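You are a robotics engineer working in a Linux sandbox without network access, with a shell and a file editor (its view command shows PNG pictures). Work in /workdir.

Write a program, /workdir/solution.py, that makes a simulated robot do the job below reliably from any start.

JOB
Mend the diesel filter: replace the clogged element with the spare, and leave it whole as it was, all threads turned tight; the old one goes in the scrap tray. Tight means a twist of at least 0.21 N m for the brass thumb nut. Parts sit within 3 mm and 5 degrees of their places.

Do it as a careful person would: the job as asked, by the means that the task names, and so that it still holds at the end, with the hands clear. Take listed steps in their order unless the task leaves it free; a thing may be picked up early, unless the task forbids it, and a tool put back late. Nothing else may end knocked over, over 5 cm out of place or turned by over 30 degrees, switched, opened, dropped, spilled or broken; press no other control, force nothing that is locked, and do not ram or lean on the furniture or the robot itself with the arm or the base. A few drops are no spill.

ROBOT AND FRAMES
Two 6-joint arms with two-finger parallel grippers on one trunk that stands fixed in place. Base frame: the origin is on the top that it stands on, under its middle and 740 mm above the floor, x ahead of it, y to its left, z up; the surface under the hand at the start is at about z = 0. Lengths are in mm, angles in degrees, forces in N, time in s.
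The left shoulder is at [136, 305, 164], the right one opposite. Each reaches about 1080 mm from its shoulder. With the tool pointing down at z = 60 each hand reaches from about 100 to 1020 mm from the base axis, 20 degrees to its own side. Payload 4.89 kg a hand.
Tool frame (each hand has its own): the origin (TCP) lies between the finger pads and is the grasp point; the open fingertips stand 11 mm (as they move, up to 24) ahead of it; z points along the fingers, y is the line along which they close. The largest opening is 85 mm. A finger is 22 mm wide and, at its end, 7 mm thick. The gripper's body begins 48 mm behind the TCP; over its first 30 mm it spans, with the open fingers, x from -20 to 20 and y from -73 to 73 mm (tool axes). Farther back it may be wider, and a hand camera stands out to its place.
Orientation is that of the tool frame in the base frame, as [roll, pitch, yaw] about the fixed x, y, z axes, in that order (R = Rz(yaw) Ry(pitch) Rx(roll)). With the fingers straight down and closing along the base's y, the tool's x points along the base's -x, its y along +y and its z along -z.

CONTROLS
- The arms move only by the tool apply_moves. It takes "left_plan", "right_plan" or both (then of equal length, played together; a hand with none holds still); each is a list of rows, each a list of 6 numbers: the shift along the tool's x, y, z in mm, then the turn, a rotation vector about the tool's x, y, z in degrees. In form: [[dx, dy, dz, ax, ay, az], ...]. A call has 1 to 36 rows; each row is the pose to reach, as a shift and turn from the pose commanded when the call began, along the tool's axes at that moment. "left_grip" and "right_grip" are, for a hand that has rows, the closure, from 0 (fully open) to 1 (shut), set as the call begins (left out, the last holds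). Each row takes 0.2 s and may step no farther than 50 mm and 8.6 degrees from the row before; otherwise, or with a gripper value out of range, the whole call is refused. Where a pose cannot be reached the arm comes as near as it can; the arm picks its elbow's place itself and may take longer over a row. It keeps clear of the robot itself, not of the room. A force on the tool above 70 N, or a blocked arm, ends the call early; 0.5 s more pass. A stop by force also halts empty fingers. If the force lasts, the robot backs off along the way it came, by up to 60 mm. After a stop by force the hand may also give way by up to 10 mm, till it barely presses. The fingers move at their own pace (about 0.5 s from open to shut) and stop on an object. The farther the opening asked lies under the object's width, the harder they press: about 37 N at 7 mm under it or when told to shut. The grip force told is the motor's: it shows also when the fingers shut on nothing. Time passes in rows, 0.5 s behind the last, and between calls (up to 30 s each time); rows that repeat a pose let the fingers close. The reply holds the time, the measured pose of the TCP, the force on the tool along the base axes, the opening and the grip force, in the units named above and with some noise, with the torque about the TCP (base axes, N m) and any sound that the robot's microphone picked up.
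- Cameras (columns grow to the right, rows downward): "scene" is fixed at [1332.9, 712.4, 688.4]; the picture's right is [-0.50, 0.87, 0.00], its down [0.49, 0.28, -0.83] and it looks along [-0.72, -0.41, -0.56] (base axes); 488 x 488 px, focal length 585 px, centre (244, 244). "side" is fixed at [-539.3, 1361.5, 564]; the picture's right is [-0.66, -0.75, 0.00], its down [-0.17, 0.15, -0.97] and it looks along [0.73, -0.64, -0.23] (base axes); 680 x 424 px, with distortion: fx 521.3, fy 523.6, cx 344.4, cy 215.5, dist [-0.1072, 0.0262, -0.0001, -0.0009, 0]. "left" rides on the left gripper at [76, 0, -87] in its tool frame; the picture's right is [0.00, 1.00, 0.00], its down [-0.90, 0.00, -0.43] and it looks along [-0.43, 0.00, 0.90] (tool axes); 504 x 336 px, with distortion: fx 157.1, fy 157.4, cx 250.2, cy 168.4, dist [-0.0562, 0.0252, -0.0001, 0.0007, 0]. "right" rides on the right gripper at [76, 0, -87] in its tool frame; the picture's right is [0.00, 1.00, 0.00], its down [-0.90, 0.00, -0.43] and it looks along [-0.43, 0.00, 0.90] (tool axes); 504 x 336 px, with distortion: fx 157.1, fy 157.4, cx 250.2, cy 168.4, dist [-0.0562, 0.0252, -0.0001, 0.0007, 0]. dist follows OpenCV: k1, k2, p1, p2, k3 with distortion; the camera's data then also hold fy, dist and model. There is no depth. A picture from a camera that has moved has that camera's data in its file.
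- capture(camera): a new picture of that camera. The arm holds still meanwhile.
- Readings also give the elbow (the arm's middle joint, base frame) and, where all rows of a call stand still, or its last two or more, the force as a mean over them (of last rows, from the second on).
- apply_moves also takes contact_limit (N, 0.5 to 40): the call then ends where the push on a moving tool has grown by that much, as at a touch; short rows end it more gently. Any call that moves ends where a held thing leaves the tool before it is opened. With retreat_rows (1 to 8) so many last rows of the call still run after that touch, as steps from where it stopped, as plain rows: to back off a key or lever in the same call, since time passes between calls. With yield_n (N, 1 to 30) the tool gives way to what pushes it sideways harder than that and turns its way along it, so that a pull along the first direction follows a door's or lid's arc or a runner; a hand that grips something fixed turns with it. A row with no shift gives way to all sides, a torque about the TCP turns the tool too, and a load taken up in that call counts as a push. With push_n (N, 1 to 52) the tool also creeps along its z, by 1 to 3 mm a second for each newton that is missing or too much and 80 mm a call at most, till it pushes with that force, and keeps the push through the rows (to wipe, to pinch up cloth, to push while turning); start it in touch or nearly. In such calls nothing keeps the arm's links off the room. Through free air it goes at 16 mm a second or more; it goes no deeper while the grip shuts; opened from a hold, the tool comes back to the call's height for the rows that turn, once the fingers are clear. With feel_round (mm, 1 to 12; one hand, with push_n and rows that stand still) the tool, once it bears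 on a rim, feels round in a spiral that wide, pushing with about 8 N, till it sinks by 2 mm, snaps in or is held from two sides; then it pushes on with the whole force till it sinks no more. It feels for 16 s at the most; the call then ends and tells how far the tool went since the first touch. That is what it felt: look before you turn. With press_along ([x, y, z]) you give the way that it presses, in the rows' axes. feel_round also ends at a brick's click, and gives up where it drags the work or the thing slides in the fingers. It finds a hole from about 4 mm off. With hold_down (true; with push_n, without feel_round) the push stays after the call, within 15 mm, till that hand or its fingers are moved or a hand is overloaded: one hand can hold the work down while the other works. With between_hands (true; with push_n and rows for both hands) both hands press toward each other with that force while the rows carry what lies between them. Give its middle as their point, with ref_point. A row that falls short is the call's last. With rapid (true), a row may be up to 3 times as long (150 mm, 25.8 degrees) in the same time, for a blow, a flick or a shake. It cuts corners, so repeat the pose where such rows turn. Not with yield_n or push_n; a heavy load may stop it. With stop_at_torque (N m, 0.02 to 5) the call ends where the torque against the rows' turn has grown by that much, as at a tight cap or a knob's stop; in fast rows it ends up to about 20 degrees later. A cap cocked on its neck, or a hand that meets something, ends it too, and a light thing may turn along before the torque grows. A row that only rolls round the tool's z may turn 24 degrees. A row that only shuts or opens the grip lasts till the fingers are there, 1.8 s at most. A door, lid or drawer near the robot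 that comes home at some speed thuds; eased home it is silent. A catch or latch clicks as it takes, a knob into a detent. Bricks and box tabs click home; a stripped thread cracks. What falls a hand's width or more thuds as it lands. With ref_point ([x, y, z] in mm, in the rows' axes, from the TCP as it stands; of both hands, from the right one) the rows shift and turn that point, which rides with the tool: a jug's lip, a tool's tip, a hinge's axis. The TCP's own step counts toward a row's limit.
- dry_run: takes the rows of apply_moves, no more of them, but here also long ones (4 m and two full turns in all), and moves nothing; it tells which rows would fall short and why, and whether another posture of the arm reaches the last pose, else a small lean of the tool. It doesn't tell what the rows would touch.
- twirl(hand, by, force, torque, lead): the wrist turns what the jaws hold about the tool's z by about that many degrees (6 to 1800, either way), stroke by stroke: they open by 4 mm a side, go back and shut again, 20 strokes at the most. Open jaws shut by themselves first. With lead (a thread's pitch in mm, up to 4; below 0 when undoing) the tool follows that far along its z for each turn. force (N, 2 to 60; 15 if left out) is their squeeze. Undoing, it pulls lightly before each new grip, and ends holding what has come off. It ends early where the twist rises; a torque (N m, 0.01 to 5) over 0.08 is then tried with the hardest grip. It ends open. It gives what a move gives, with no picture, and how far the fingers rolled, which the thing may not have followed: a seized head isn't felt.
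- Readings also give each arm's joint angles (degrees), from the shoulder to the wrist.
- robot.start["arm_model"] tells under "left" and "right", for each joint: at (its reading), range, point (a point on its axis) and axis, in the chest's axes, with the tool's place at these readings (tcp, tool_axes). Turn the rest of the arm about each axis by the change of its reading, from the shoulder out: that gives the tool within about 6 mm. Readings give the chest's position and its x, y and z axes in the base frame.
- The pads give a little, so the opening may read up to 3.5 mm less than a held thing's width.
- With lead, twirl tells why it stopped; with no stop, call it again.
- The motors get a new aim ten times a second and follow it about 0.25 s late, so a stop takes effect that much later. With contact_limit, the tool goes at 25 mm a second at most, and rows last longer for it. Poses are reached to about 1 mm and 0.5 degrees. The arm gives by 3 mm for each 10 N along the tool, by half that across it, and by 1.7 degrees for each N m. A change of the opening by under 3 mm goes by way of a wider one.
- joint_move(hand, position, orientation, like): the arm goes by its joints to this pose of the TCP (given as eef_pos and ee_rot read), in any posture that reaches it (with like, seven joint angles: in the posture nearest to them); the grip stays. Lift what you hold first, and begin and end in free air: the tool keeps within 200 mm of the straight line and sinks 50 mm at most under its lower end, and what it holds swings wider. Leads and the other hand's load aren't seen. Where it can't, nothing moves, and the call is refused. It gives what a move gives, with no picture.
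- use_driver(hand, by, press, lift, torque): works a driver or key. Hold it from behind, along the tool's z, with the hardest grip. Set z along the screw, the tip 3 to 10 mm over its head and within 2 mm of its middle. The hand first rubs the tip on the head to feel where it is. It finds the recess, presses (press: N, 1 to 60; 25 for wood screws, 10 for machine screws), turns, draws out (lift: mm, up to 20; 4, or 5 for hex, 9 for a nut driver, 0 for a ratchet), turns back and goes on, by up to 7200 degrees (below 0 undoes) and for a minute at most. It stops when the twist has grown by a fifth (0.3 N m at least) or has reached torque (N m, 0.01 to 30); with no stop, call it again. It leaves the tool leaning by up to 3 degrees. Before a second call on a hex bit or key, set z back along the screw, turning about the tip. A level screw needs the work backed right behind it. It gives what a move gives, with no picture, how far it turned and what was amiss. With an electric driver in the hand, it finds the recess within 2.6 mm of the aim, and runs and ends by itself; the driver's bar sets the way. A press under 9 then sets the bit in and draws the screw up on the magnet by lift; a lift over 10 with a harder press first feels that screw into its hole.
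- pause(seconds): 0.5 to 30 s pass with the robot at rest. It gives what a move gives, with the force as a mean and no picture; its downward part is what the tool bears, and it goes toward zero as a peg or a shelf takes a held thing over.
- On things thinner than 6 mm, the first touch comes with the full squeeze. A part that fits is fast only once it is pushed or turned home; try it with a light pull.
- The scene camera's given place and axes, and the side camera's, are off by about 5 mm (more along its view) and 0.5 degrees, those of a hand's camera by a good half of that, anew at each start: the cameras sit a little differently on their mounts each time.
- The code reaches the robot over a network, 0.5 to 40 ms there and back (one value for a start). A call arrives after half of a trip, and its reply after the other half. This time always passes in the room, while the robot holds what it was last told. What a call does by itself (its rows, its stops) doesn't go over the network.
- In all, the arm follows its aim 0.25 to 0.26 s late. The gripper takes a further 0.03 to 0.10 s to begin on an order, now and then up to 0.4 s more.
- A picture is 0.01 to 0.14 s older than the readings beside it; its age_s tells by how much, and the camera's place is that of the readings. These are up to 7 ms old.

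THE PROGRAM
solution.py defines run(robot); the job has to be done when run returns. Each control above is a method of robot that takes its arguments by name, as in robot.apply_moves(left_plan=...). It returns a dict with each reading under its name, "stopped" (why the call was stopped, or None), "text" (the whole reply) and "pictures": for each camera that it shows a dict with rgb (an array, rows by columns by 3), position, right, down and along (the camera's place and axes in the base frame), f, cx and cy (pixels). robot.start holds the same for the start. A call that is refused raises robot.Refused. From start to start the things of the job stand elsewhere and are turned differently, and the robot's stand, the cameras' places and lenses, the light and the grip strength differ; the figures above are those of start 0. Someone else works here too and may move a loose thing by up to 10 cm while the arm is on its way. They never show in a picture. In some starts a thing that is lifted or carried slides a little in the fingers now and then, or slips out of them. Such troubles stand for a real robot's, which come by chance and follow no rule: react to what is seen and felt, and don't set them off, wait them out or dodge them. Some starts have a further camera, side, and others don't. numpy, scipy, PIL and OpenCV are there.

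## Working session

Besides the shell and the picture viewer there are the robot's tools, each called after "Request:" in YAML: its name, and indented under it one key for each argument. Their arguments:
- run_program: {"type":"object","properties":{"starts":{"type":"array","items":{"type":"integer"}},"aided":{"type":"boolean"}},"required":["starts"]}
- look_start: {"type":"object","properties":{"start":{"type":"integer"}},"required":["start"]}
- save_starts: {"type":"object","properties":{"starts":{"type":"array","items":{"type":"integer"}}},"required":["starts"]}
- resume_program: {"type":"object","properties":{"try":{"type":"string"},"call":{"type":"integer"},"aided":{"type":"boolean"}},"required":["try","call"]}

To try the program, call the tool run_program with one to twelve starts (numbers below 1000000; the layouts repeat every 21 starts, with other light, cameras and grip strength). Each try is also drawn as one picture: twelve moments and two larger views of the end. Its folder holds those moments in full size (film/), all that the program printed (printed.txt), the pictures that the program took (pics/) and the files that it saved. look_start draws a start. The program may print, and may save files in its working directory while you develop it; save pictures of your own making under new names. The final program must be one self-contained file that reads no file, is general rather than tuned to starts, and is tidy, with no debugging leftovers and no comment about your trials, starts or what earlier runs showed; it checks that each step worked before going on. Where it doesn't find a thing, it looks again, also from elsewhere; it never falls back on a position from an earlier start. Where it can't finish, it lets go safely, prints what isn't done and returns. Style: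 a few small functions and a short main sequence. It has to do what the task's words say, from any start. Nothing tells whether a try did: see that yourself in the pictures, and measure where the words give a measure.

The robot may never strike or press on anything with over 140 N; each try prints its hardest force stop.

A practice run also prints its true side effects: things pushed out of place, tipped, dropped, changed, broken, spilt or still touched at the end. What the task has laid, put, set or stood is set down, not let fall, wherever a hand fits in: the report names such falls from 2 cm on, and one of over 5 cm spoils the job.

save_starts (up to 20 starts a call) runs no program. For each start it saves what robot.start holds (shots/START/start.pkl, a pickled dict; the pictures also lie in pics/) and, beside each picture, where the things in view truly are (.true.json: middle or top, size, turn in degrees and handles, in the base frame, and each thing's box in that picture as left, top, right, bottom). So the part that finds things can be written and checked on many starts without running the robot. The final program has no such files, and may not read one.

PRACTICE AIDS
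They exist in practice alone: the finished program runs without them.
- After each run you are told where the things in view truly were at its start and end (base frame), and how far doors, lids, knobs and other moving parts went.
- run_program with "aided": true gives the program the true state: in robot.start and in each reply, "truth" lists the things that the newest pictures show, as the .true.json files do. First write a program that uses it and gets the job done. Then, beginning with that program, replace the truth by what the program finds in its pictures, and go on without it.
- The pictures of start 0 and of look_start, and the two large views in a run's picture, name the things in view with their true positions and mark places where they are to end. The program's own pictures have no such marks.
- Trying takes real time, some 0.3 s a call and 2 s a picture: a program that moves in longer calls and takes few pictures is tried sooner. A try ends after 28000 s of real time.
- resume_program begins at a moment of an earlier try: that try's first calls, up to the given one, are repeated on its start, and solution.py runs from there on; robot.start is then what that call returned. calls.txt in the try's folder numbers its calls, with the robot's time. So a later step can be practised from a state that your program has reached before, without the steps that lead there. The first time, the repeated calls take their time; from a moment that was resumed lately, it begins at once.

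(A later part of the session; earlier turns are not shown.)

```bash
    if score < 0.3:
        raise Mishap("it is not where it was set down")


def scrap(bench, part):
    """Stand the part in the middle of the tray."""
    fetch(bench, part)
    for _ in range(3):
        place = bench.tray[:2]
        carry_to(bench, place)
        score, tray = find_tray(bench.look(), place, 130)
        bench.tray = tray if score > 0.4 else bench.tray
        if apart(bench.tray, place) < 15:
            break
    set_down(bench, bench.tray[:2], TRAY_FLOOR)
    view = bench.look_from(bench.tray, LOW)
    score, tray = find_tray(view, bench.tray, 130)
    bench.tray = tray if score > 0.4 else bench.tray
    score, bench.places[part], _ = bench.search(view, part, bench.tray, 130)
    if score < 0.25 or not bench.in_tray(bench.places[part], -15):
        raise Mishap("it is not in the tray")


def enter(bench, foot):
    """Lower the held part till the stud is in its bore, feeling round for it if need be."""
    arm, part = bench.arm, bench.arm.load
    tip = at_height(bench.stud, STUD_TOP - part.mouth)

    def depth():
        return tip[2] - (arm.position + arm.axes @ foot)[2]

    arm.settle(at_height(tip, tip[2] - depth()), foot, within=1.5)
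    if arm.move(arm.aim + (depth() + 5) * UP, step=5, contact_limit=4):
        raise Mishap("it has met something short of the stud")
    arm.settle(tip + 4 * UP, foot)
    if arm.move(arm.aim + (depth() - 10) * UP, step=2, contact_limit=3) and depth() < 4:
        arm.play(np.zeros((2, 6)), push_n=6, feel_round=4, press_along=(-arm.aim_axes[2]).tolist())
    if depth() < 2.5:
        raise Mishap("the stud has not found its bore")
    return STUD_TOP - part.mouth - depth()


def fit(bench, part):
    """Slide a part over the stud down to its seat; the nut only as far as its thread."""
    arm, seat = bench.arm, THREAD_START if part is NUT else part.seat
    fetch(bench, part)
    carry_to(bench, bench.stud)
    bench.places[part] = bench.stud
    arm.heading, foot = bench.held_foot(bench.look())
    arm.move(at_height(bench.stud - (tool_axes(arm.heading) @ foot)[:2], arm.aim[2]))
    to_go = enter(bench, foot) - seat
    if part is not NUT:
        rest = arm.position[2] - to_go
        if to_go > 8:
            arm.move(at_height(arm.position, rest + 6), step=5, yield_n=2, contact_limit=12)
        arm.move(at_height(arm.position, rest - 6), step=2, contact_limit=6)
        if arm.position[2] > rest + 5:
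            raise Mishap("it sticks short of its seat")
    arm.open(opening(part))
    foot = bench.height_on_stud(part)
    if foot is None or abs(foot - seat) > 3:
        raise Mishap("it is not on its seat")
    del bench.places[part]


def screw_down(bench, part):
    """Run the nut down its thread, then twist it in small steps till it is tight."""
    arm, feed = bench.arm, PITCH * STROKE / 360
    foot = bench.height_on_stud(part)
    if foot is None:
        fit(bench, part)
    start = THREAD_START if foot is None else min(foot, THREAD_START)
    for stroke in range(10):
        regrip_nut(bench, STROKE / 2, max(start - stroke * feed, part.seat))
        if not arm.roll(STROKE, feed, press=0.7, step=10, stop_at_torque=0.22):
            continue
        regrip_nut(bench, 0, max(start - stroke * feed, part.seat))
        for _ in range(15):
            arm.roll(3)
            if arm.twist > TIGHT:
                arm.open(opening(part))
                foot = bench.height_on_stud(part)
                if foot is None or foot > part.seat + 2:
                    raise Mishap("it has gone tight above its seat")
                return
    arm.open(opening(part))
    raise Mishap("it does not go tight")


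def free_hand(bench):
    """Put down what the hand holds and draw it back."""
    arm = bench.arm
    if arm.load:
        if apart(arm.position, bench.stud) < 40:
            arm.move(at_height(arm.aim, max(arm.aim[2], STUD_TOP + 5 + arm.load.hold)), step=5, contact_limit=15)
        park(bench)
    if arm.aim[2] < LOW - 3:
        arm.open(min(arm.gap + 22, 85))
        arm.rise(LOW)


def persist(bench, step, *parts):
    """Do a step, starting it afresh after a mishap; True once it is done."""
    for attempt in range(5):
        try:
            if attempt:
                free_hand(bench)
            step(bench, *parts)
            return True
        except Mishap as mishap:
            print(" ".join([step.__name__] + [part.name for part in parts]) + ":", mishap)
    return False


def withdraw(bench):
    free_hand(bench)
    bench.arm.move(at_height(bench.arm.aim, max(bench.arm.aim[2], LOW + 60)), PLUMB)


def run(robot):
    bench = Bench(robot)
    steps = [(survey,), (put_aside, NUT), (put_aside, COVER), (put_aside, RING), (scrap, CLOGGED),
             (fit, SPARE), (fit, RING), (fit, COVER), (fit, NUT), (screw_down, NUT)]
    while steps and persist(bench, *steps[0]):
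        steps.pop(0)
    persist(bench, withdraw)
    for step, *parts in steps:
        print("Not done:", step.__name__.replace("_", " "), *(part.name for part in parts))
EOF
cat > dev/wrap.py <<'EOF'


# ---- development logging
import pickle, sys, time, traceback
_run, _N, _T = run, [0], {}
_TRUE = {NUT: 'brass thumb nut', COVER: 'filter cover', RING: 'pressure ring', CLOGGED: 'clogged element', SPARE: 'spare'}
_log = open('log.txt', 'w', buffering=1)
def _r(x):
    if isinstance(x, Part): return x.name.split()[0]
    if isinstance(x, (tuple, list)): return '(' + ' '.join(_r(y) for y in x) + ')'
    if isinstance(x, np.ndarray): return '[' + ' '.join(f'{v:.1f}' for v in x.ravel()[:8]) + ']'
    if isinstance(x, (float, np.floating)): return f'{x:.2f}'
    return str(x) if isinstance(x, (int, bool, str, type(None), np.integer, np.bool_)) else ''
def _spy(owner, name, truth=False):
    f = getattr(owner, name) if owner else globals()[name]
    def g(*a, **k):
        out = f(*a, **k); parts = [x for x in a if isinstance(x, Part)] or [_B[0].arm.load]
        t = _T.get(_TRUE.get(parts[0])) if truth else None
        tt = '' if not t else f" TRUE {t['centre']} tilt {t['tilt']} rel {_r((np.array(t['centre']) - _B[0].arm.position) @ _B[0].arm.axes)}"
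        print(f"{_N[0]:3d} t{_C[0]:.0f} {name} {_r(parts[0]) if parts[0] else ''} -> {_r(out)}{tt}", file=_log); return out
    g.__name__ = name
    setattr(owner, name, g) if owner else globals().__setitem__(name, g)
_B, _C = [None], [0]
_init = Bench.__init__
def _init2(self, robot): _init(self, robot); _B[0] = self
Bench.__init__ = _init2
for _n in ('search', 'height_on_stud', 'held_foot'): _spy(Bench, _n, True)
for _n in ('free_spot', 'best_heading'): _spy(Bench, _n)
_spy(None, 'find_held', True)
for _n in ('calibrate', 'find_tray', 'enter', 'wood_tint'): _spy(None, _n)
class _Robot:
    def __init__(s, r): s.r, s.start, s.Refused, s.k = r, r.start, r.Refused, 0
    def __getattr__(s, n): return getattr(s.r, n)
    def capture(s, camera):
        r = s.r.capture(camera=camera); s.k += 1; _N[0] += 1; t = r.get('truth') or []
        _T.clear(); _T.update({x['name']: x for x in (t['things'] if isinstance(t, dict) else t)})
        b = _B[0]; a = b.arm
        pickle.dump(dict(pic=r['pictures'][camera], p=a.position, R=a.axes, gap=a.gap, truth=r.get('truth'), call=s.k, load=a.load and a.load.name,
                         state={k: (v if k != 'places' else {p.name: q for p, q in v.items()}) for k, v in vars(b).items() if k not in ('arm', 'room', 'depth')}), open(f'{_N[0]:03d}.pkl', 'wb'))
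        if b.room is not None and not hasattr(s, 'saved'): s.saved = pickle.dump((b.room, b.depth), open('chart.pkl', 'wb'))
        return r
    def apply_moves(s, **k):
        r = s.r.apply_moves(**k); s.k += 1; _C[0] = r['clock']; o = {a: b for a, b in k.items() if a not in ('left_plan', 'press_along')}
        print(f"      c{s.k} t{r['clock']:.1f} n{len(k['left_plan'])} {_r(np.array(k['left_plan'][-1]))} {o or ''} at {_r(np.array(r['left_eef_pos']))} F{_r(np.array(r['left_ft_force']))} Tz {r['left_ft_torque'][2]} gap {r['left_finger_gap']}/{r['left_grip_force']} {(r['stopped'] or '')[:75]} {r.get('sound') or ''}", file=_log)
        return r
_print = print
def print(*a, **k):
    _print(*a, **k)
    if 'file' not in k: _print(f'!!! t{_C[0]:.0f}', *a, file=_log)
def run(robot):
    _run(_Robot(robot))
EOF
cat > dev/mk.sh <<'EOF'
#!/bin/bash
# mk.sh [extra files]: main + logging wrapper -> solution.py
cd /workdir; cat dev/main.py dev/wrap.py "$@" > solution.py; (cd /tmp; python -B -c "import sys; sys.path.insert(0,'/workdir'); import solution") && echo built
EOF
chmod +x dev/mk.sh; dev/mk.sh; wc -l dev/main.py; python -m pyflakes dev/main.py 2>&1 | head
```

```text
built
874 dev/main.py
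python3.13: No module named pyflakes
```

```bash
cd /workdir; ls; ls dev; cat dev/mk.sh; cat dev/wrap.py; sed -n 1,330p dev/main.py
```

```text
dev
pics
runs
shots
solution.py
start0
data.py
draw.py
e1.py
e2.py
e3.py
f1.py
lib.py
main.py
mk.sh
mont.py
vis.py
wrap.py
#!/bin/bash
# mk.sh [extra files]: main + logging wrapper -> solution.py
cd /workdir; cat dev/main.py dev/wrap.py "$@" > solution.py; (cd /tmp; python -B -c "import sys; sys.path.insert(0,'/workdir'); import solution") && echo built


# ---- development logging
import pickle, sys, time, traceback
_run, _N, _T = run, [0], {}
_TRUE = {NUT: 'brass thumb nut', COVER: 'filter cover', RING: 'pressure ring', CLOGGED: 'clogged element', SPARE: 'spare'}
_log = open('log.txt', 'w', buffering=1)
def _r(x):
    if isinstance(x, Part): return x.name.split()[0]
    if isinstance(x, (tuple, list)): return '(' + ' '.join(_r(y) for y in x) + ')'
    if isinstance(x, np.ndarray): return '[' + ' '.join(f'{v:.1f}' for v in x.ravel()[:8]) + ']'
    if isinstance(x, (float, np.floating)): return f'{x:.2f}'
    return str(x) if isinstance(x, (int, bool, str, type(None), np.integer, np.bool_)) else ''
def _spy(owner, name, truth=False):
    f = getattr(owner, name) if owner else globals()[name]
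    def g(*a, **k):
        out = f(*a, **k); parts = [x for x in a if isinstance(x, Part)] or [_B[0].arm.load]
        t = _T.get(_TRUE.get(parts[0])) if truth else None
        tt = '' if not t else f" TRUE {t['centre']} tilt {t['tilt']} rel {_r((np.array(t['centre']) - _B[0].arm.position) @ _B[0].arm.axes)}"
        print(f"{_N[0]:3d} t{_C[0]:.0f} {name} {_r(parts[0]) if parts[0] else ''} -> {_r(out)}{tt}", file=_log); return out
    g.__name__ = name
    setattr(owner, name, g) if owner else globals().__setitem__(name, g)
_B, _C = [None], [0]
_init = Bench.__init__
def _init2(self, robot): _init(self, robot); _B[0] = self
Bench.__init__ = _init2
for _n in ('search', 'height_on_stud', 'held_foot'): _spy(Bench, _n, True)
for _n in ('free_spot', 'best_heading'): _spy(Bench, _n)
_spy(None, 'find_held', True)
for _n in ('calibrate', 'find_tray', 'enter', 'wood_tint'): _spy(None, _n)
class _Robot:
    def __init__(s, r): s.r, s.start, s.Refused, s.k = r, r.start, r.Refused, 0
    def __getattr__(s, n): return getattr(s.r, n)
    def capture(s, camera):
        r = s.r.capture(camera=camera); s.k += 1; _N[0] += 1; t = r.get('truth') or []
        _T.clear(); _T.update({x['name']: x for x in (t['things'] if isinstance(t, dict) else t)})
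        b = _B[0]; a = b.arm
        pickle.dump(dict(pic=r['pictures'][camera], p=a.position, R=a.axes, gap=a.gap, truth=r.get('truth'), call=s.k, load=a.load and a.load.name,
                         state={k: (v if k != 'places' else {p.name: q for p, q in v.items()}) for k, v in vars(b).items() if k not in ('arm', 'room', 'depth')}), open(f'{_N[0]:03d}.pkl', 'wb'))
        if b.room is not None and not hasattr(s, 'saved'): s.saved = pickle.dump((b.room, b.depth), open('chart.pkl', 'wb'))
        return r
    def apply_moves(s, **k):
        r = s.r.apply_moves(**k); s.k += 1; _C[0] = r['clock']; o = {a: b for a, b in k.items() if a not in ('left_plan', 'press_along')}
        print(f"      c{s.k} t{r['clock']:.1f} n{len(k['left_plan'])} {_r(np.array(k['left_plan'][-1]))} {o or ''} at {_r(np.array(r['left_eef_pos']))} F{_r(np.array(r['left_ft_force']))} Tz {r['left_ft_torque'][2]} gap {r['left_finger_gap']}/{r['left_grip_force']} {(r['stopped'] or '')[:75]} {r.get('sound') or ''}", file=_log)
        return r
_print = print
def print(*a, **k):
    _print(*a, **k)
    if 'file' not in k: _print(f'!!! t{_C[0]:.0f}', *a, file=_log)
def run(robot):
    _run(_Robot(robot))
"""Mend the diesel filter with the left arm.

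The filter is a stack on one stud: element, pressure ring, cover, thumb nut. It is taken apart, the clogged element
goes into the scrap tray, and the stack is built up again on the spare. Lengths are in mm, angles in degrees.
"""
from collections import namedtuple

import cv2
import numpy as np
from scipy import ndimage
from scipy.optimize import least_squares
from scipy.spatial.transform import Rotation

# rims: the flank's two visible edges, from the middle. face, flank: colours. hold: the TCP over the foot when held.
# seat: the foot's height in the whole filter. mouth: how far over the foot the stud meets the bore.
Part = namedtuple("Part", "name radius height rims face flank hold seat mouth")
NUT = Part("thumb nut", 15.7, 15, (7.5, -4.6), "yellow", "yellow", 27, 116, 0)
COVER = Part("cover", 29, 80, (40, -40), "red", "red", 70, 35, 77)
RING = Part("pressure ring", 17.1, 11.7, (5.8, -5.8), "blue", "blue", 26, 99, 0)
CLOGGED = Part("clogged element", 22, 64, (32, -32), "dark", "dark", 57, 35, 0)
SPARE = Part("spare element", 22, 64, (28, -28), "grey", "yellow", 57, 35, 0)
BORE, STUD_TOP, THREAD_START, PITCH = 4.8, 129, 124, 1.25
TRAY_HALF, TRAY_RIM, TRAY_FLOOR = 63, 30, 4
TIGHT = 0.34  # N m, with a margin over the twist asked for

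FINGER, WRIST, REACH = 24, 242, 900  # fingertips ahead of the TCP, wrist behind it, wrist from the shoulder
HIGH, LOW, LOOSE_TOP = 320, 180, 90  # the hand over the whole table, over the filter; the tallest loose thing
STROKE = 320
PLUMB = (0, 0)  # a heading is (yaw, lean about the closing line)
UP = np.array([0.0, 0.0, 1.0])
WOOD = np.array([0.21, -0.35, 5.0])


class Mishap(Exception):
    """A step went wrong and may be tried again."""


def unit(vectors):
    return vectors / (np.linalg.norm(vectors, axis=-1, keepdims=True) + 1e-9)


def apart(places, other):
    return np.linalg.norm(places[..., :2] - other[:2], axis=-1)


def ramp(value, zero, one):
    return np.clip((value - zero) / (one - zero), 0, 1)


def grid(centre, reach, step):
    ticks = np.arange(-reach, reach + step / 2, step)
    return centre[:2] + np.stack(np.meshgrid(ticks, ticks), -1).reshape(-1, 2)


def at_height(places, z):
    return np.concatenate([places[..., :2], np.zeros_like(places[..., :1]) + np.asarray(z)[..., None]], -1)


def level(degrees):
    """Horizontal unit vectors."""
    angle = np.radians(degrees)
    return np.stack([np.cos(angle), np.sin(angle), 0 * angle], -1)


def tool_axes(heading):
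    return Rotation.from_euler("yz", [180 - heading[1], heading[0]], degrees=True).as_matrix()


def is_tall(part):
    return part.height > part.radius


def opening(part):
    return min(2 * part.radius + 22, 85)


# Seeing

def tints(rgb):
    """Log red/green, log blue/green and log green."""
    red, green, blue = np.moveaxis(np.log(rgb + 8.0), -1, 0)
    return np.stack([red - green, blue - green, green], -1)


class View:
    """A picture with its camera, and its pixels sorted by their colour against that of the table's wood."""

    def __init__(self, picture, wood=WOOD, mount=np.zeros(6)):
        self.picture = picture
        self.rgb = cv2.GaussianBlur(np.asarray(picture["rgb"], np.float32), (0, 0), 0.6)
        red, blue, light = np.moveaxis(tints(self.rgb) - wood, -1, 0)
        glare = ramp(self.rgb[..., 1], 225, 245)
        self.colours = dict(
            wood=ramp(np.hypot(red / 0.09, blue / 0.13), 1.3, 0.7) * ramp(light, -1.0, -0.7),
            red=ramp(red, 0.25, 0.45),
            blue=ramp(red, -0.2, -0.35) * ramp(blue, 0.35, 0.5),
            yellow=np.maximum(ramp(blue, -0.15, -0.35) * ramp(red, 0.6, 0.4), glare),
            grey=np.maximum(ramp(np.hypot(red + 0.15, blue - 0.25), 0.28, 0.16) * ramp(light, -1.3, -1.0), glare),
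            dark=ramp(light, -0.4, -0.8) * ramp(np.hypot(red, blue - 0.1), 0.35, 0.25))
        self.remount(mount)

    def remount(self, mount):
        """Correct the camera's given pose by a shift and a turn in its own axes."""
        axes = np.array([self.picture[key] for key in ("right", "down", "along")], float).T
        self.eye = np.array(self.picture["position"], float) + axes @ mount[:3]
        self.axes = axes @ Rotation.from_rotvec(mount[3:], degrees=True).as_matrix()

    def project(self, points):
        lens = self.picture
        x, y, z = np.moveaxis((points - self.eye) @ self.axes, -1, 0)
        x, y = np.clip(np.stack([x, y]) / np.maximum(z, 1e-3), -3, 3)
        k1, k2, p1, p2, k3 = lens.get("dist", [0] * 5)
        square = x * x + y * y
        gain = 1 + square * (k1 + square * (k2 + square * k3))
        column = lens["f"] * (x * gain + 2 * p1 * x * y + p2 * (square + 2 * x * x)) + lens["cx"]
        row = lens.get("fy", lens["f"]) * (y * gain + 2 * p2 * x * y + p1 * (square + 2 * y * y)) + lens["cy"]
        return np.stack([column, row], -1) - 0.5

    def shows(self, colour, points):
        """How much each point looks like the colour; 0 outside the picture."""
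        column, row = np.moveaxis(np.round(self.project(points)).astype(int), -1, 0)
        inside = row.clip(0, self.rgb.shape[0] - 1), column.clip(0, self.rgb.shape[1] - 1)
        return self.colours[colour][inside] * (inside[0] == row) * (inside[1] == column)

    def sample(self, pixels):
        return cv2.remap(self.rgb, pixels.astype(np.float32), None, cv2.INTER_LINEAR, borderMode=cv2.BORDER_REPLICATE)

    def contrast(self, pixels, normals):
        return np.linalg.norm(self.sample(pixels + normals) - self.sample(pixels - normals), axis=-1)

    def trace(self, points, pieces):
        """Pixel, normal and length in the picture of short pieces of a line."""
        pixels = self.project(points)
        runs = 10 * (self.project(points + pieces / 10) - pixels)
        return pixels, unit(runs)[..., ::-1] * [1, -1], np.linalg.norm(runs, axis=-1)

    def edge_match(self, points, pieces):
        """The share of each line that runs along edges in the picture."""
        pixels, normals, lengths = self.trace(points, pieces)
        step = np.maximum(self.contrast(pixels, normals) - self.contrast(pixels, normals[..., ::-1] * [1, -1]), 0)
        return np.average(step / (step + 15), 1, lengths + 1e-6)


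class Cylinders:
    """A part at many poses, as one view sees it."""

    def __init__(self, view, part, middles, axes):
        self.view, self.part, self.middles = view, part, middles[:, None]
        to_eye = view.eye - middles
        over = np.sum(to_eye * axes, -1, keepdims=True)
        aside = to_eye - over * axes
        distance = np.linalg.norm(aside, axis=-1, keepdims=True) + 1e-9
        self.axes = (axes * np.where(over < 0, -1, 1))[:, None]
        self.near = (aside / distance)[:, None]
        self.side = np.cross(self.axes, self.near)
        self.half = np.arccos(np.minimum(part.radius / distance, 1))  # of the flank that is in sight
        self.face_area = np.pi * part.radius * np.maximum(np.abs(over) - part.height / 2, 0)[:, 0]
        self.flank_area = 2 * part.height * np.maximum(distance - part.radius, 0)[:, 0] + 1e-9

    def points(self, radius, angle, height):
        angle, radius, height = (np.asarray(value)[..., None] for value in (angle, radius, height))
        return self.middles + radius * (np.cos(angle) * self.near + np.sin(angle) * self.side) + height * self.axes

    def outline(self, n):
        """Points and pieces along the face's far rim, the bore, both rims of the flank and its two sides."""
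        part, half, top, m = self.part, self.half, self.part.height / 2, n // 4
        sweep, counts = np.linspace(-1, 1, 2 * n + 1)[1::2], [n, n // 2, 2 * n + 2 * m]
        angle = np.hstack([np.pi + (np.pi - half) * sweep, 0 * half + np.pi * sweep[::2], half * sweep, half * sweep,
                           np.repeat(half, m, 1), np.repeat(-half, m, 1)])
        radius = np.repeat([part.radius, BORE, part.radius], counts)
        height = np.r_[np.repeat([top, *part.rims], [n + n // 2, n, n]), np.tile(np.linspace(-0.7, 0.7, m), 2) * top]
        faced = self.face_area[:, None] > 0
        arcs = np.repeat(np.hstack([(np.pi - half) * faced, 2 * np.pi * faced, half]), counts, 1) * 2 / n
        pieces = self.points(radius * arcs, angle + np.pi / 2, 0) - self.middles
        pieces[:, -2 * m:] = self.axes * part.height / m
        return self.points(radius, angle, height), pieces

    def colour_match(self):
        part = self.part
        face = self.points(0.7 * part.radius, np.arange(8) * np.pi / 4, part.height / 2)
        flank = self.points(part.radius, self.half * np.tile([-0.6, 0, 0.6], 3),
                            np.repeat([-0.3, 0, 0.3], 3) * part.height)
        shares = [self.view.shows(part.face, face).mean(1), self.view.shows(part.flank, flank).mean(1)]
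        return np.average(shares, 0, np.sqrt([self.face_area, self.flank_area]))


def match(view, part, middles, axes=UP):
    """How well the view agrees with the part at each pose, from 0 to 1."""
    axes = np.broadcast_to(axes, middles.shape)
    colour = Cylinders(view, part, middles, axes).colour_match()
    likely = np.argsort(-colour)[:8000]
    score = np.zeros(len(middles))
    score[likely] = view.edge_match(*Cylinders(view, part, middles[likely], axes[likely]).outline(12))
    return score * colour


def refine(model, guess, spread):
    """Adjust values till the outlines of model(values), a list of (view, part, middle, axis), lie on edges."""
    def traces(values):
        return [(view, *view.trace(*(a[0] for a in Cylinders(view, part, middle[None], axis[None]).outline(24))))
                for view, part, middle, axis in model(values)]

    values, spread = np.array(guess, float), np.array(spread, float)
    for reach in (3, 3, 2, 2, 1.5, 1.5, 1, 1):
        lines = traces(values)
        pixels, normals, lengths = (np.concatenate([line[k] for line in lines]) for k in (1, 2, 3))
        shifts = np.linspace(-reach - 1, reach + 1, 41)
        steps = np.vstack([view.contrast(at[:, None] + shifts[:, None] * across[:, None], across[:, None])
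                           for view, at, across, _ in lines])
        peak = steps.max(1)
        crest = np.maximum(steps - 0.8 * peak[:, None], 1e-9)
        gaps = crest @ shifts / crest.sum(1)
        weights = np.minimum(lengths, 4) / 3 * peak / (peak + 20) * ramp(np.abs(gaps), reach + 0.5, 0)
        slopes = 100 * np.array([np.sum((np.vstack([line[1] for line in traces(values + nudge)]) - pixels) * normals, 1)
                                 for nudge in np.diag(spread) / 100])
        values += spread * np.linalg.solve(slopes * weights @ slopes.T + np.eye(len(values)),
                                           slopes @ (weights * gaps) + (guess - values) / spread)
    return values


def seated(part, places):
    return at_height(places, part.seat + part.height / 2)


def filter_match(view, places):
    return sum(match(view, part, seated(part, places)) for part in (COVER, NUT)) / 2


def filter_places(views, centre, reach):
    """Places where the views agree on a closed filter, with their scores, the likeliest first."""
    places, size = grid(centre, reach, 4), reach // 2 + 1
    scores = np.mean([ndimage.maximum_filter(filter_match(view, places).reshape(size, size), 5) for view in views], 0)
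    scores = scores.ravel()
    for _ in range(5):
        best = np.argmax(scores)
        yield places[best], scores[best]
        scores[apart(places, places[best]) < 80] = -1


def calibrate(views, near):
    """The stud's place and the hand camera's mounting error, from views all round the closed filter."""
    def model(values):
        for view in views:
            view.remount(values[2:])
        return [(view, part, seated(part, values[:2]), UP) for view in views for part in (NUT, COVER)]

    def misses(values):
        model(values)
        pixels = [view.project(seated(NUT, values[:2])) for view in views]
        return np.r_[2 * np.ravel(np.subtract(pixels, seen)), (values - guess) / spread]

    places = grid(near, 24, 1)
    seen = [view.project(seated(NUT, places[np.argmax(filter_match(view, places))])) for view in views]
    guess, spread = np.r_[near, np.zeros(6)], np.array([50, 50, 2.5, 2.5, 2.5, 0.3, 0.3, 0.3])
    values = refine(model, least_squares(misses, guess, loss="soft_l1").x, spread)
    return values[:2], values[2:]


def wood_tint(views, stud):
    """The table's colour, taken round the filter."""
    points = at_height(stud, 0) + np.vstack([radius * level(np.arange(0, 360, 6)) for radius in (70, 85, 100)])
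    return np.median(np.vstack([tints(view.sample(view.project(points[None]))[0]) for view in views]), 0)


def tray_match(view, poses):
    """How well the view agrees with the square tray at each (x, y, turn)."""
    outward = level(poses[:, 2:] + np.repeat([0, 90, 180, 270], 5))
    along = np.cross(UP, outward)
    rim = TRAY_HALF * (outward + np.tile(np.linspace(-0.7, 0.7, 5), 4)[:, None] * along)
    middles = at_height(poses, TRAY_RIM)[:, None]
    inside, outside = (view.shows("wood", middles + scale * rim).mean(1) for scale in (0.8, 1.3))
    colour = (1 - inside) * np.minimum(outside + 0.3, 1)
    likely = np.argsort(-colour)[:8000]
    score = np.zeros(len(poses))
    score[likely] = view.edge_match((middles + rim)[likely], along[likely])
    return score * colour


def find_tray(view, around, reach):
    best = np.r_[around[:2], 45]
    for reach, step, turns in ((reach, 6, np.arange(-45, 45, 7.5)), (8, 1.5, np.arange(-8, 9, 2))):
        poses = np.vstack([at_height(grid(best, reach, step), best[2] + turn) for turn in turns])
        scores = tray_match(view, poses)
        best = poses[np.argmax(scores)]
    return scores.max(), best


def held_axes(poses):
    """A held part's pose is its top face's middle in the tool's frame and its tilt about the closing line."""
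    tilt = np.radians(poses[..., 3:])
    return np.sin(tilt) * [1, 0, 0] - np.cos(tilt) * UP


def find_held(view, arm, usual):
    """The score and pose of the part in the fingers, sought about its usual pose."""
    def placed(poses):
        axes = held_axes(poses)
        return arm.position + (poses[..., :3] - axes * part.height / 2) @ arm.axes.T, axes @ arm.axes.T

    part = arm.load
    tilts = np.arange(-36, 37, 3) if is_tall(part) else 0
    shifts = np.stack(np.meshgrid(np.arange(-12, 13), 0, np.arange(-12, 31, 1.5), tilts), -1).reshape(-1, 4)
    plausible = np.exp(-np.sum((shifts / [25, 1, 100, 70]) ** 2, 1))
    best = usual + shifts[np.argmax(match(view, part, *placed(usual + shifts)) * plausible)]
    best = refine(lambda pose: [(view, part, *placed(pose))], best, [4, 1, 4, 5 if is_tall(part) else 0.1])
    return match(view, part, *placed(best[None]))[0], best


# Moving

class Arm:
    """The left arm. aim is the pose commanded, position and axes the pose measured."""

    def __init__(self, robot):
        self.robot, self.load = robot, None
        self.shoulder = np.add(robot.start["arm_model"]["left"]["point"][0], robot.start["chest position"])
        self.read(robot.start)
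        self.aim, self.aim_axes, self.heading = self.position, self.axes, self.heading_of(self.axes)

    def read(self, reply):
        self.position = np.array(reply["left_eef_pos"], float)
        self.axes = Rotation.from_euler("xyz", reply["left_ee_rot"], degrees=True).as_matrix()
        self.gap, self.twist = reply["left_finger_gap"], reply["left_ft_torque"][2]
        self.joints = reply["left_joint angles"]

    def heading_of(self, axes):
        yaw = np.degrees(np.arctan2(-axes[0, 1], axes[1, 1]))
        yaw += 360 * round((self.joints[-1] - self.joints[0] - yaw) / 360)
        return yaw, np.degrees(np.arctan2(-axes[2, 0], -axes[2, 2]))
```

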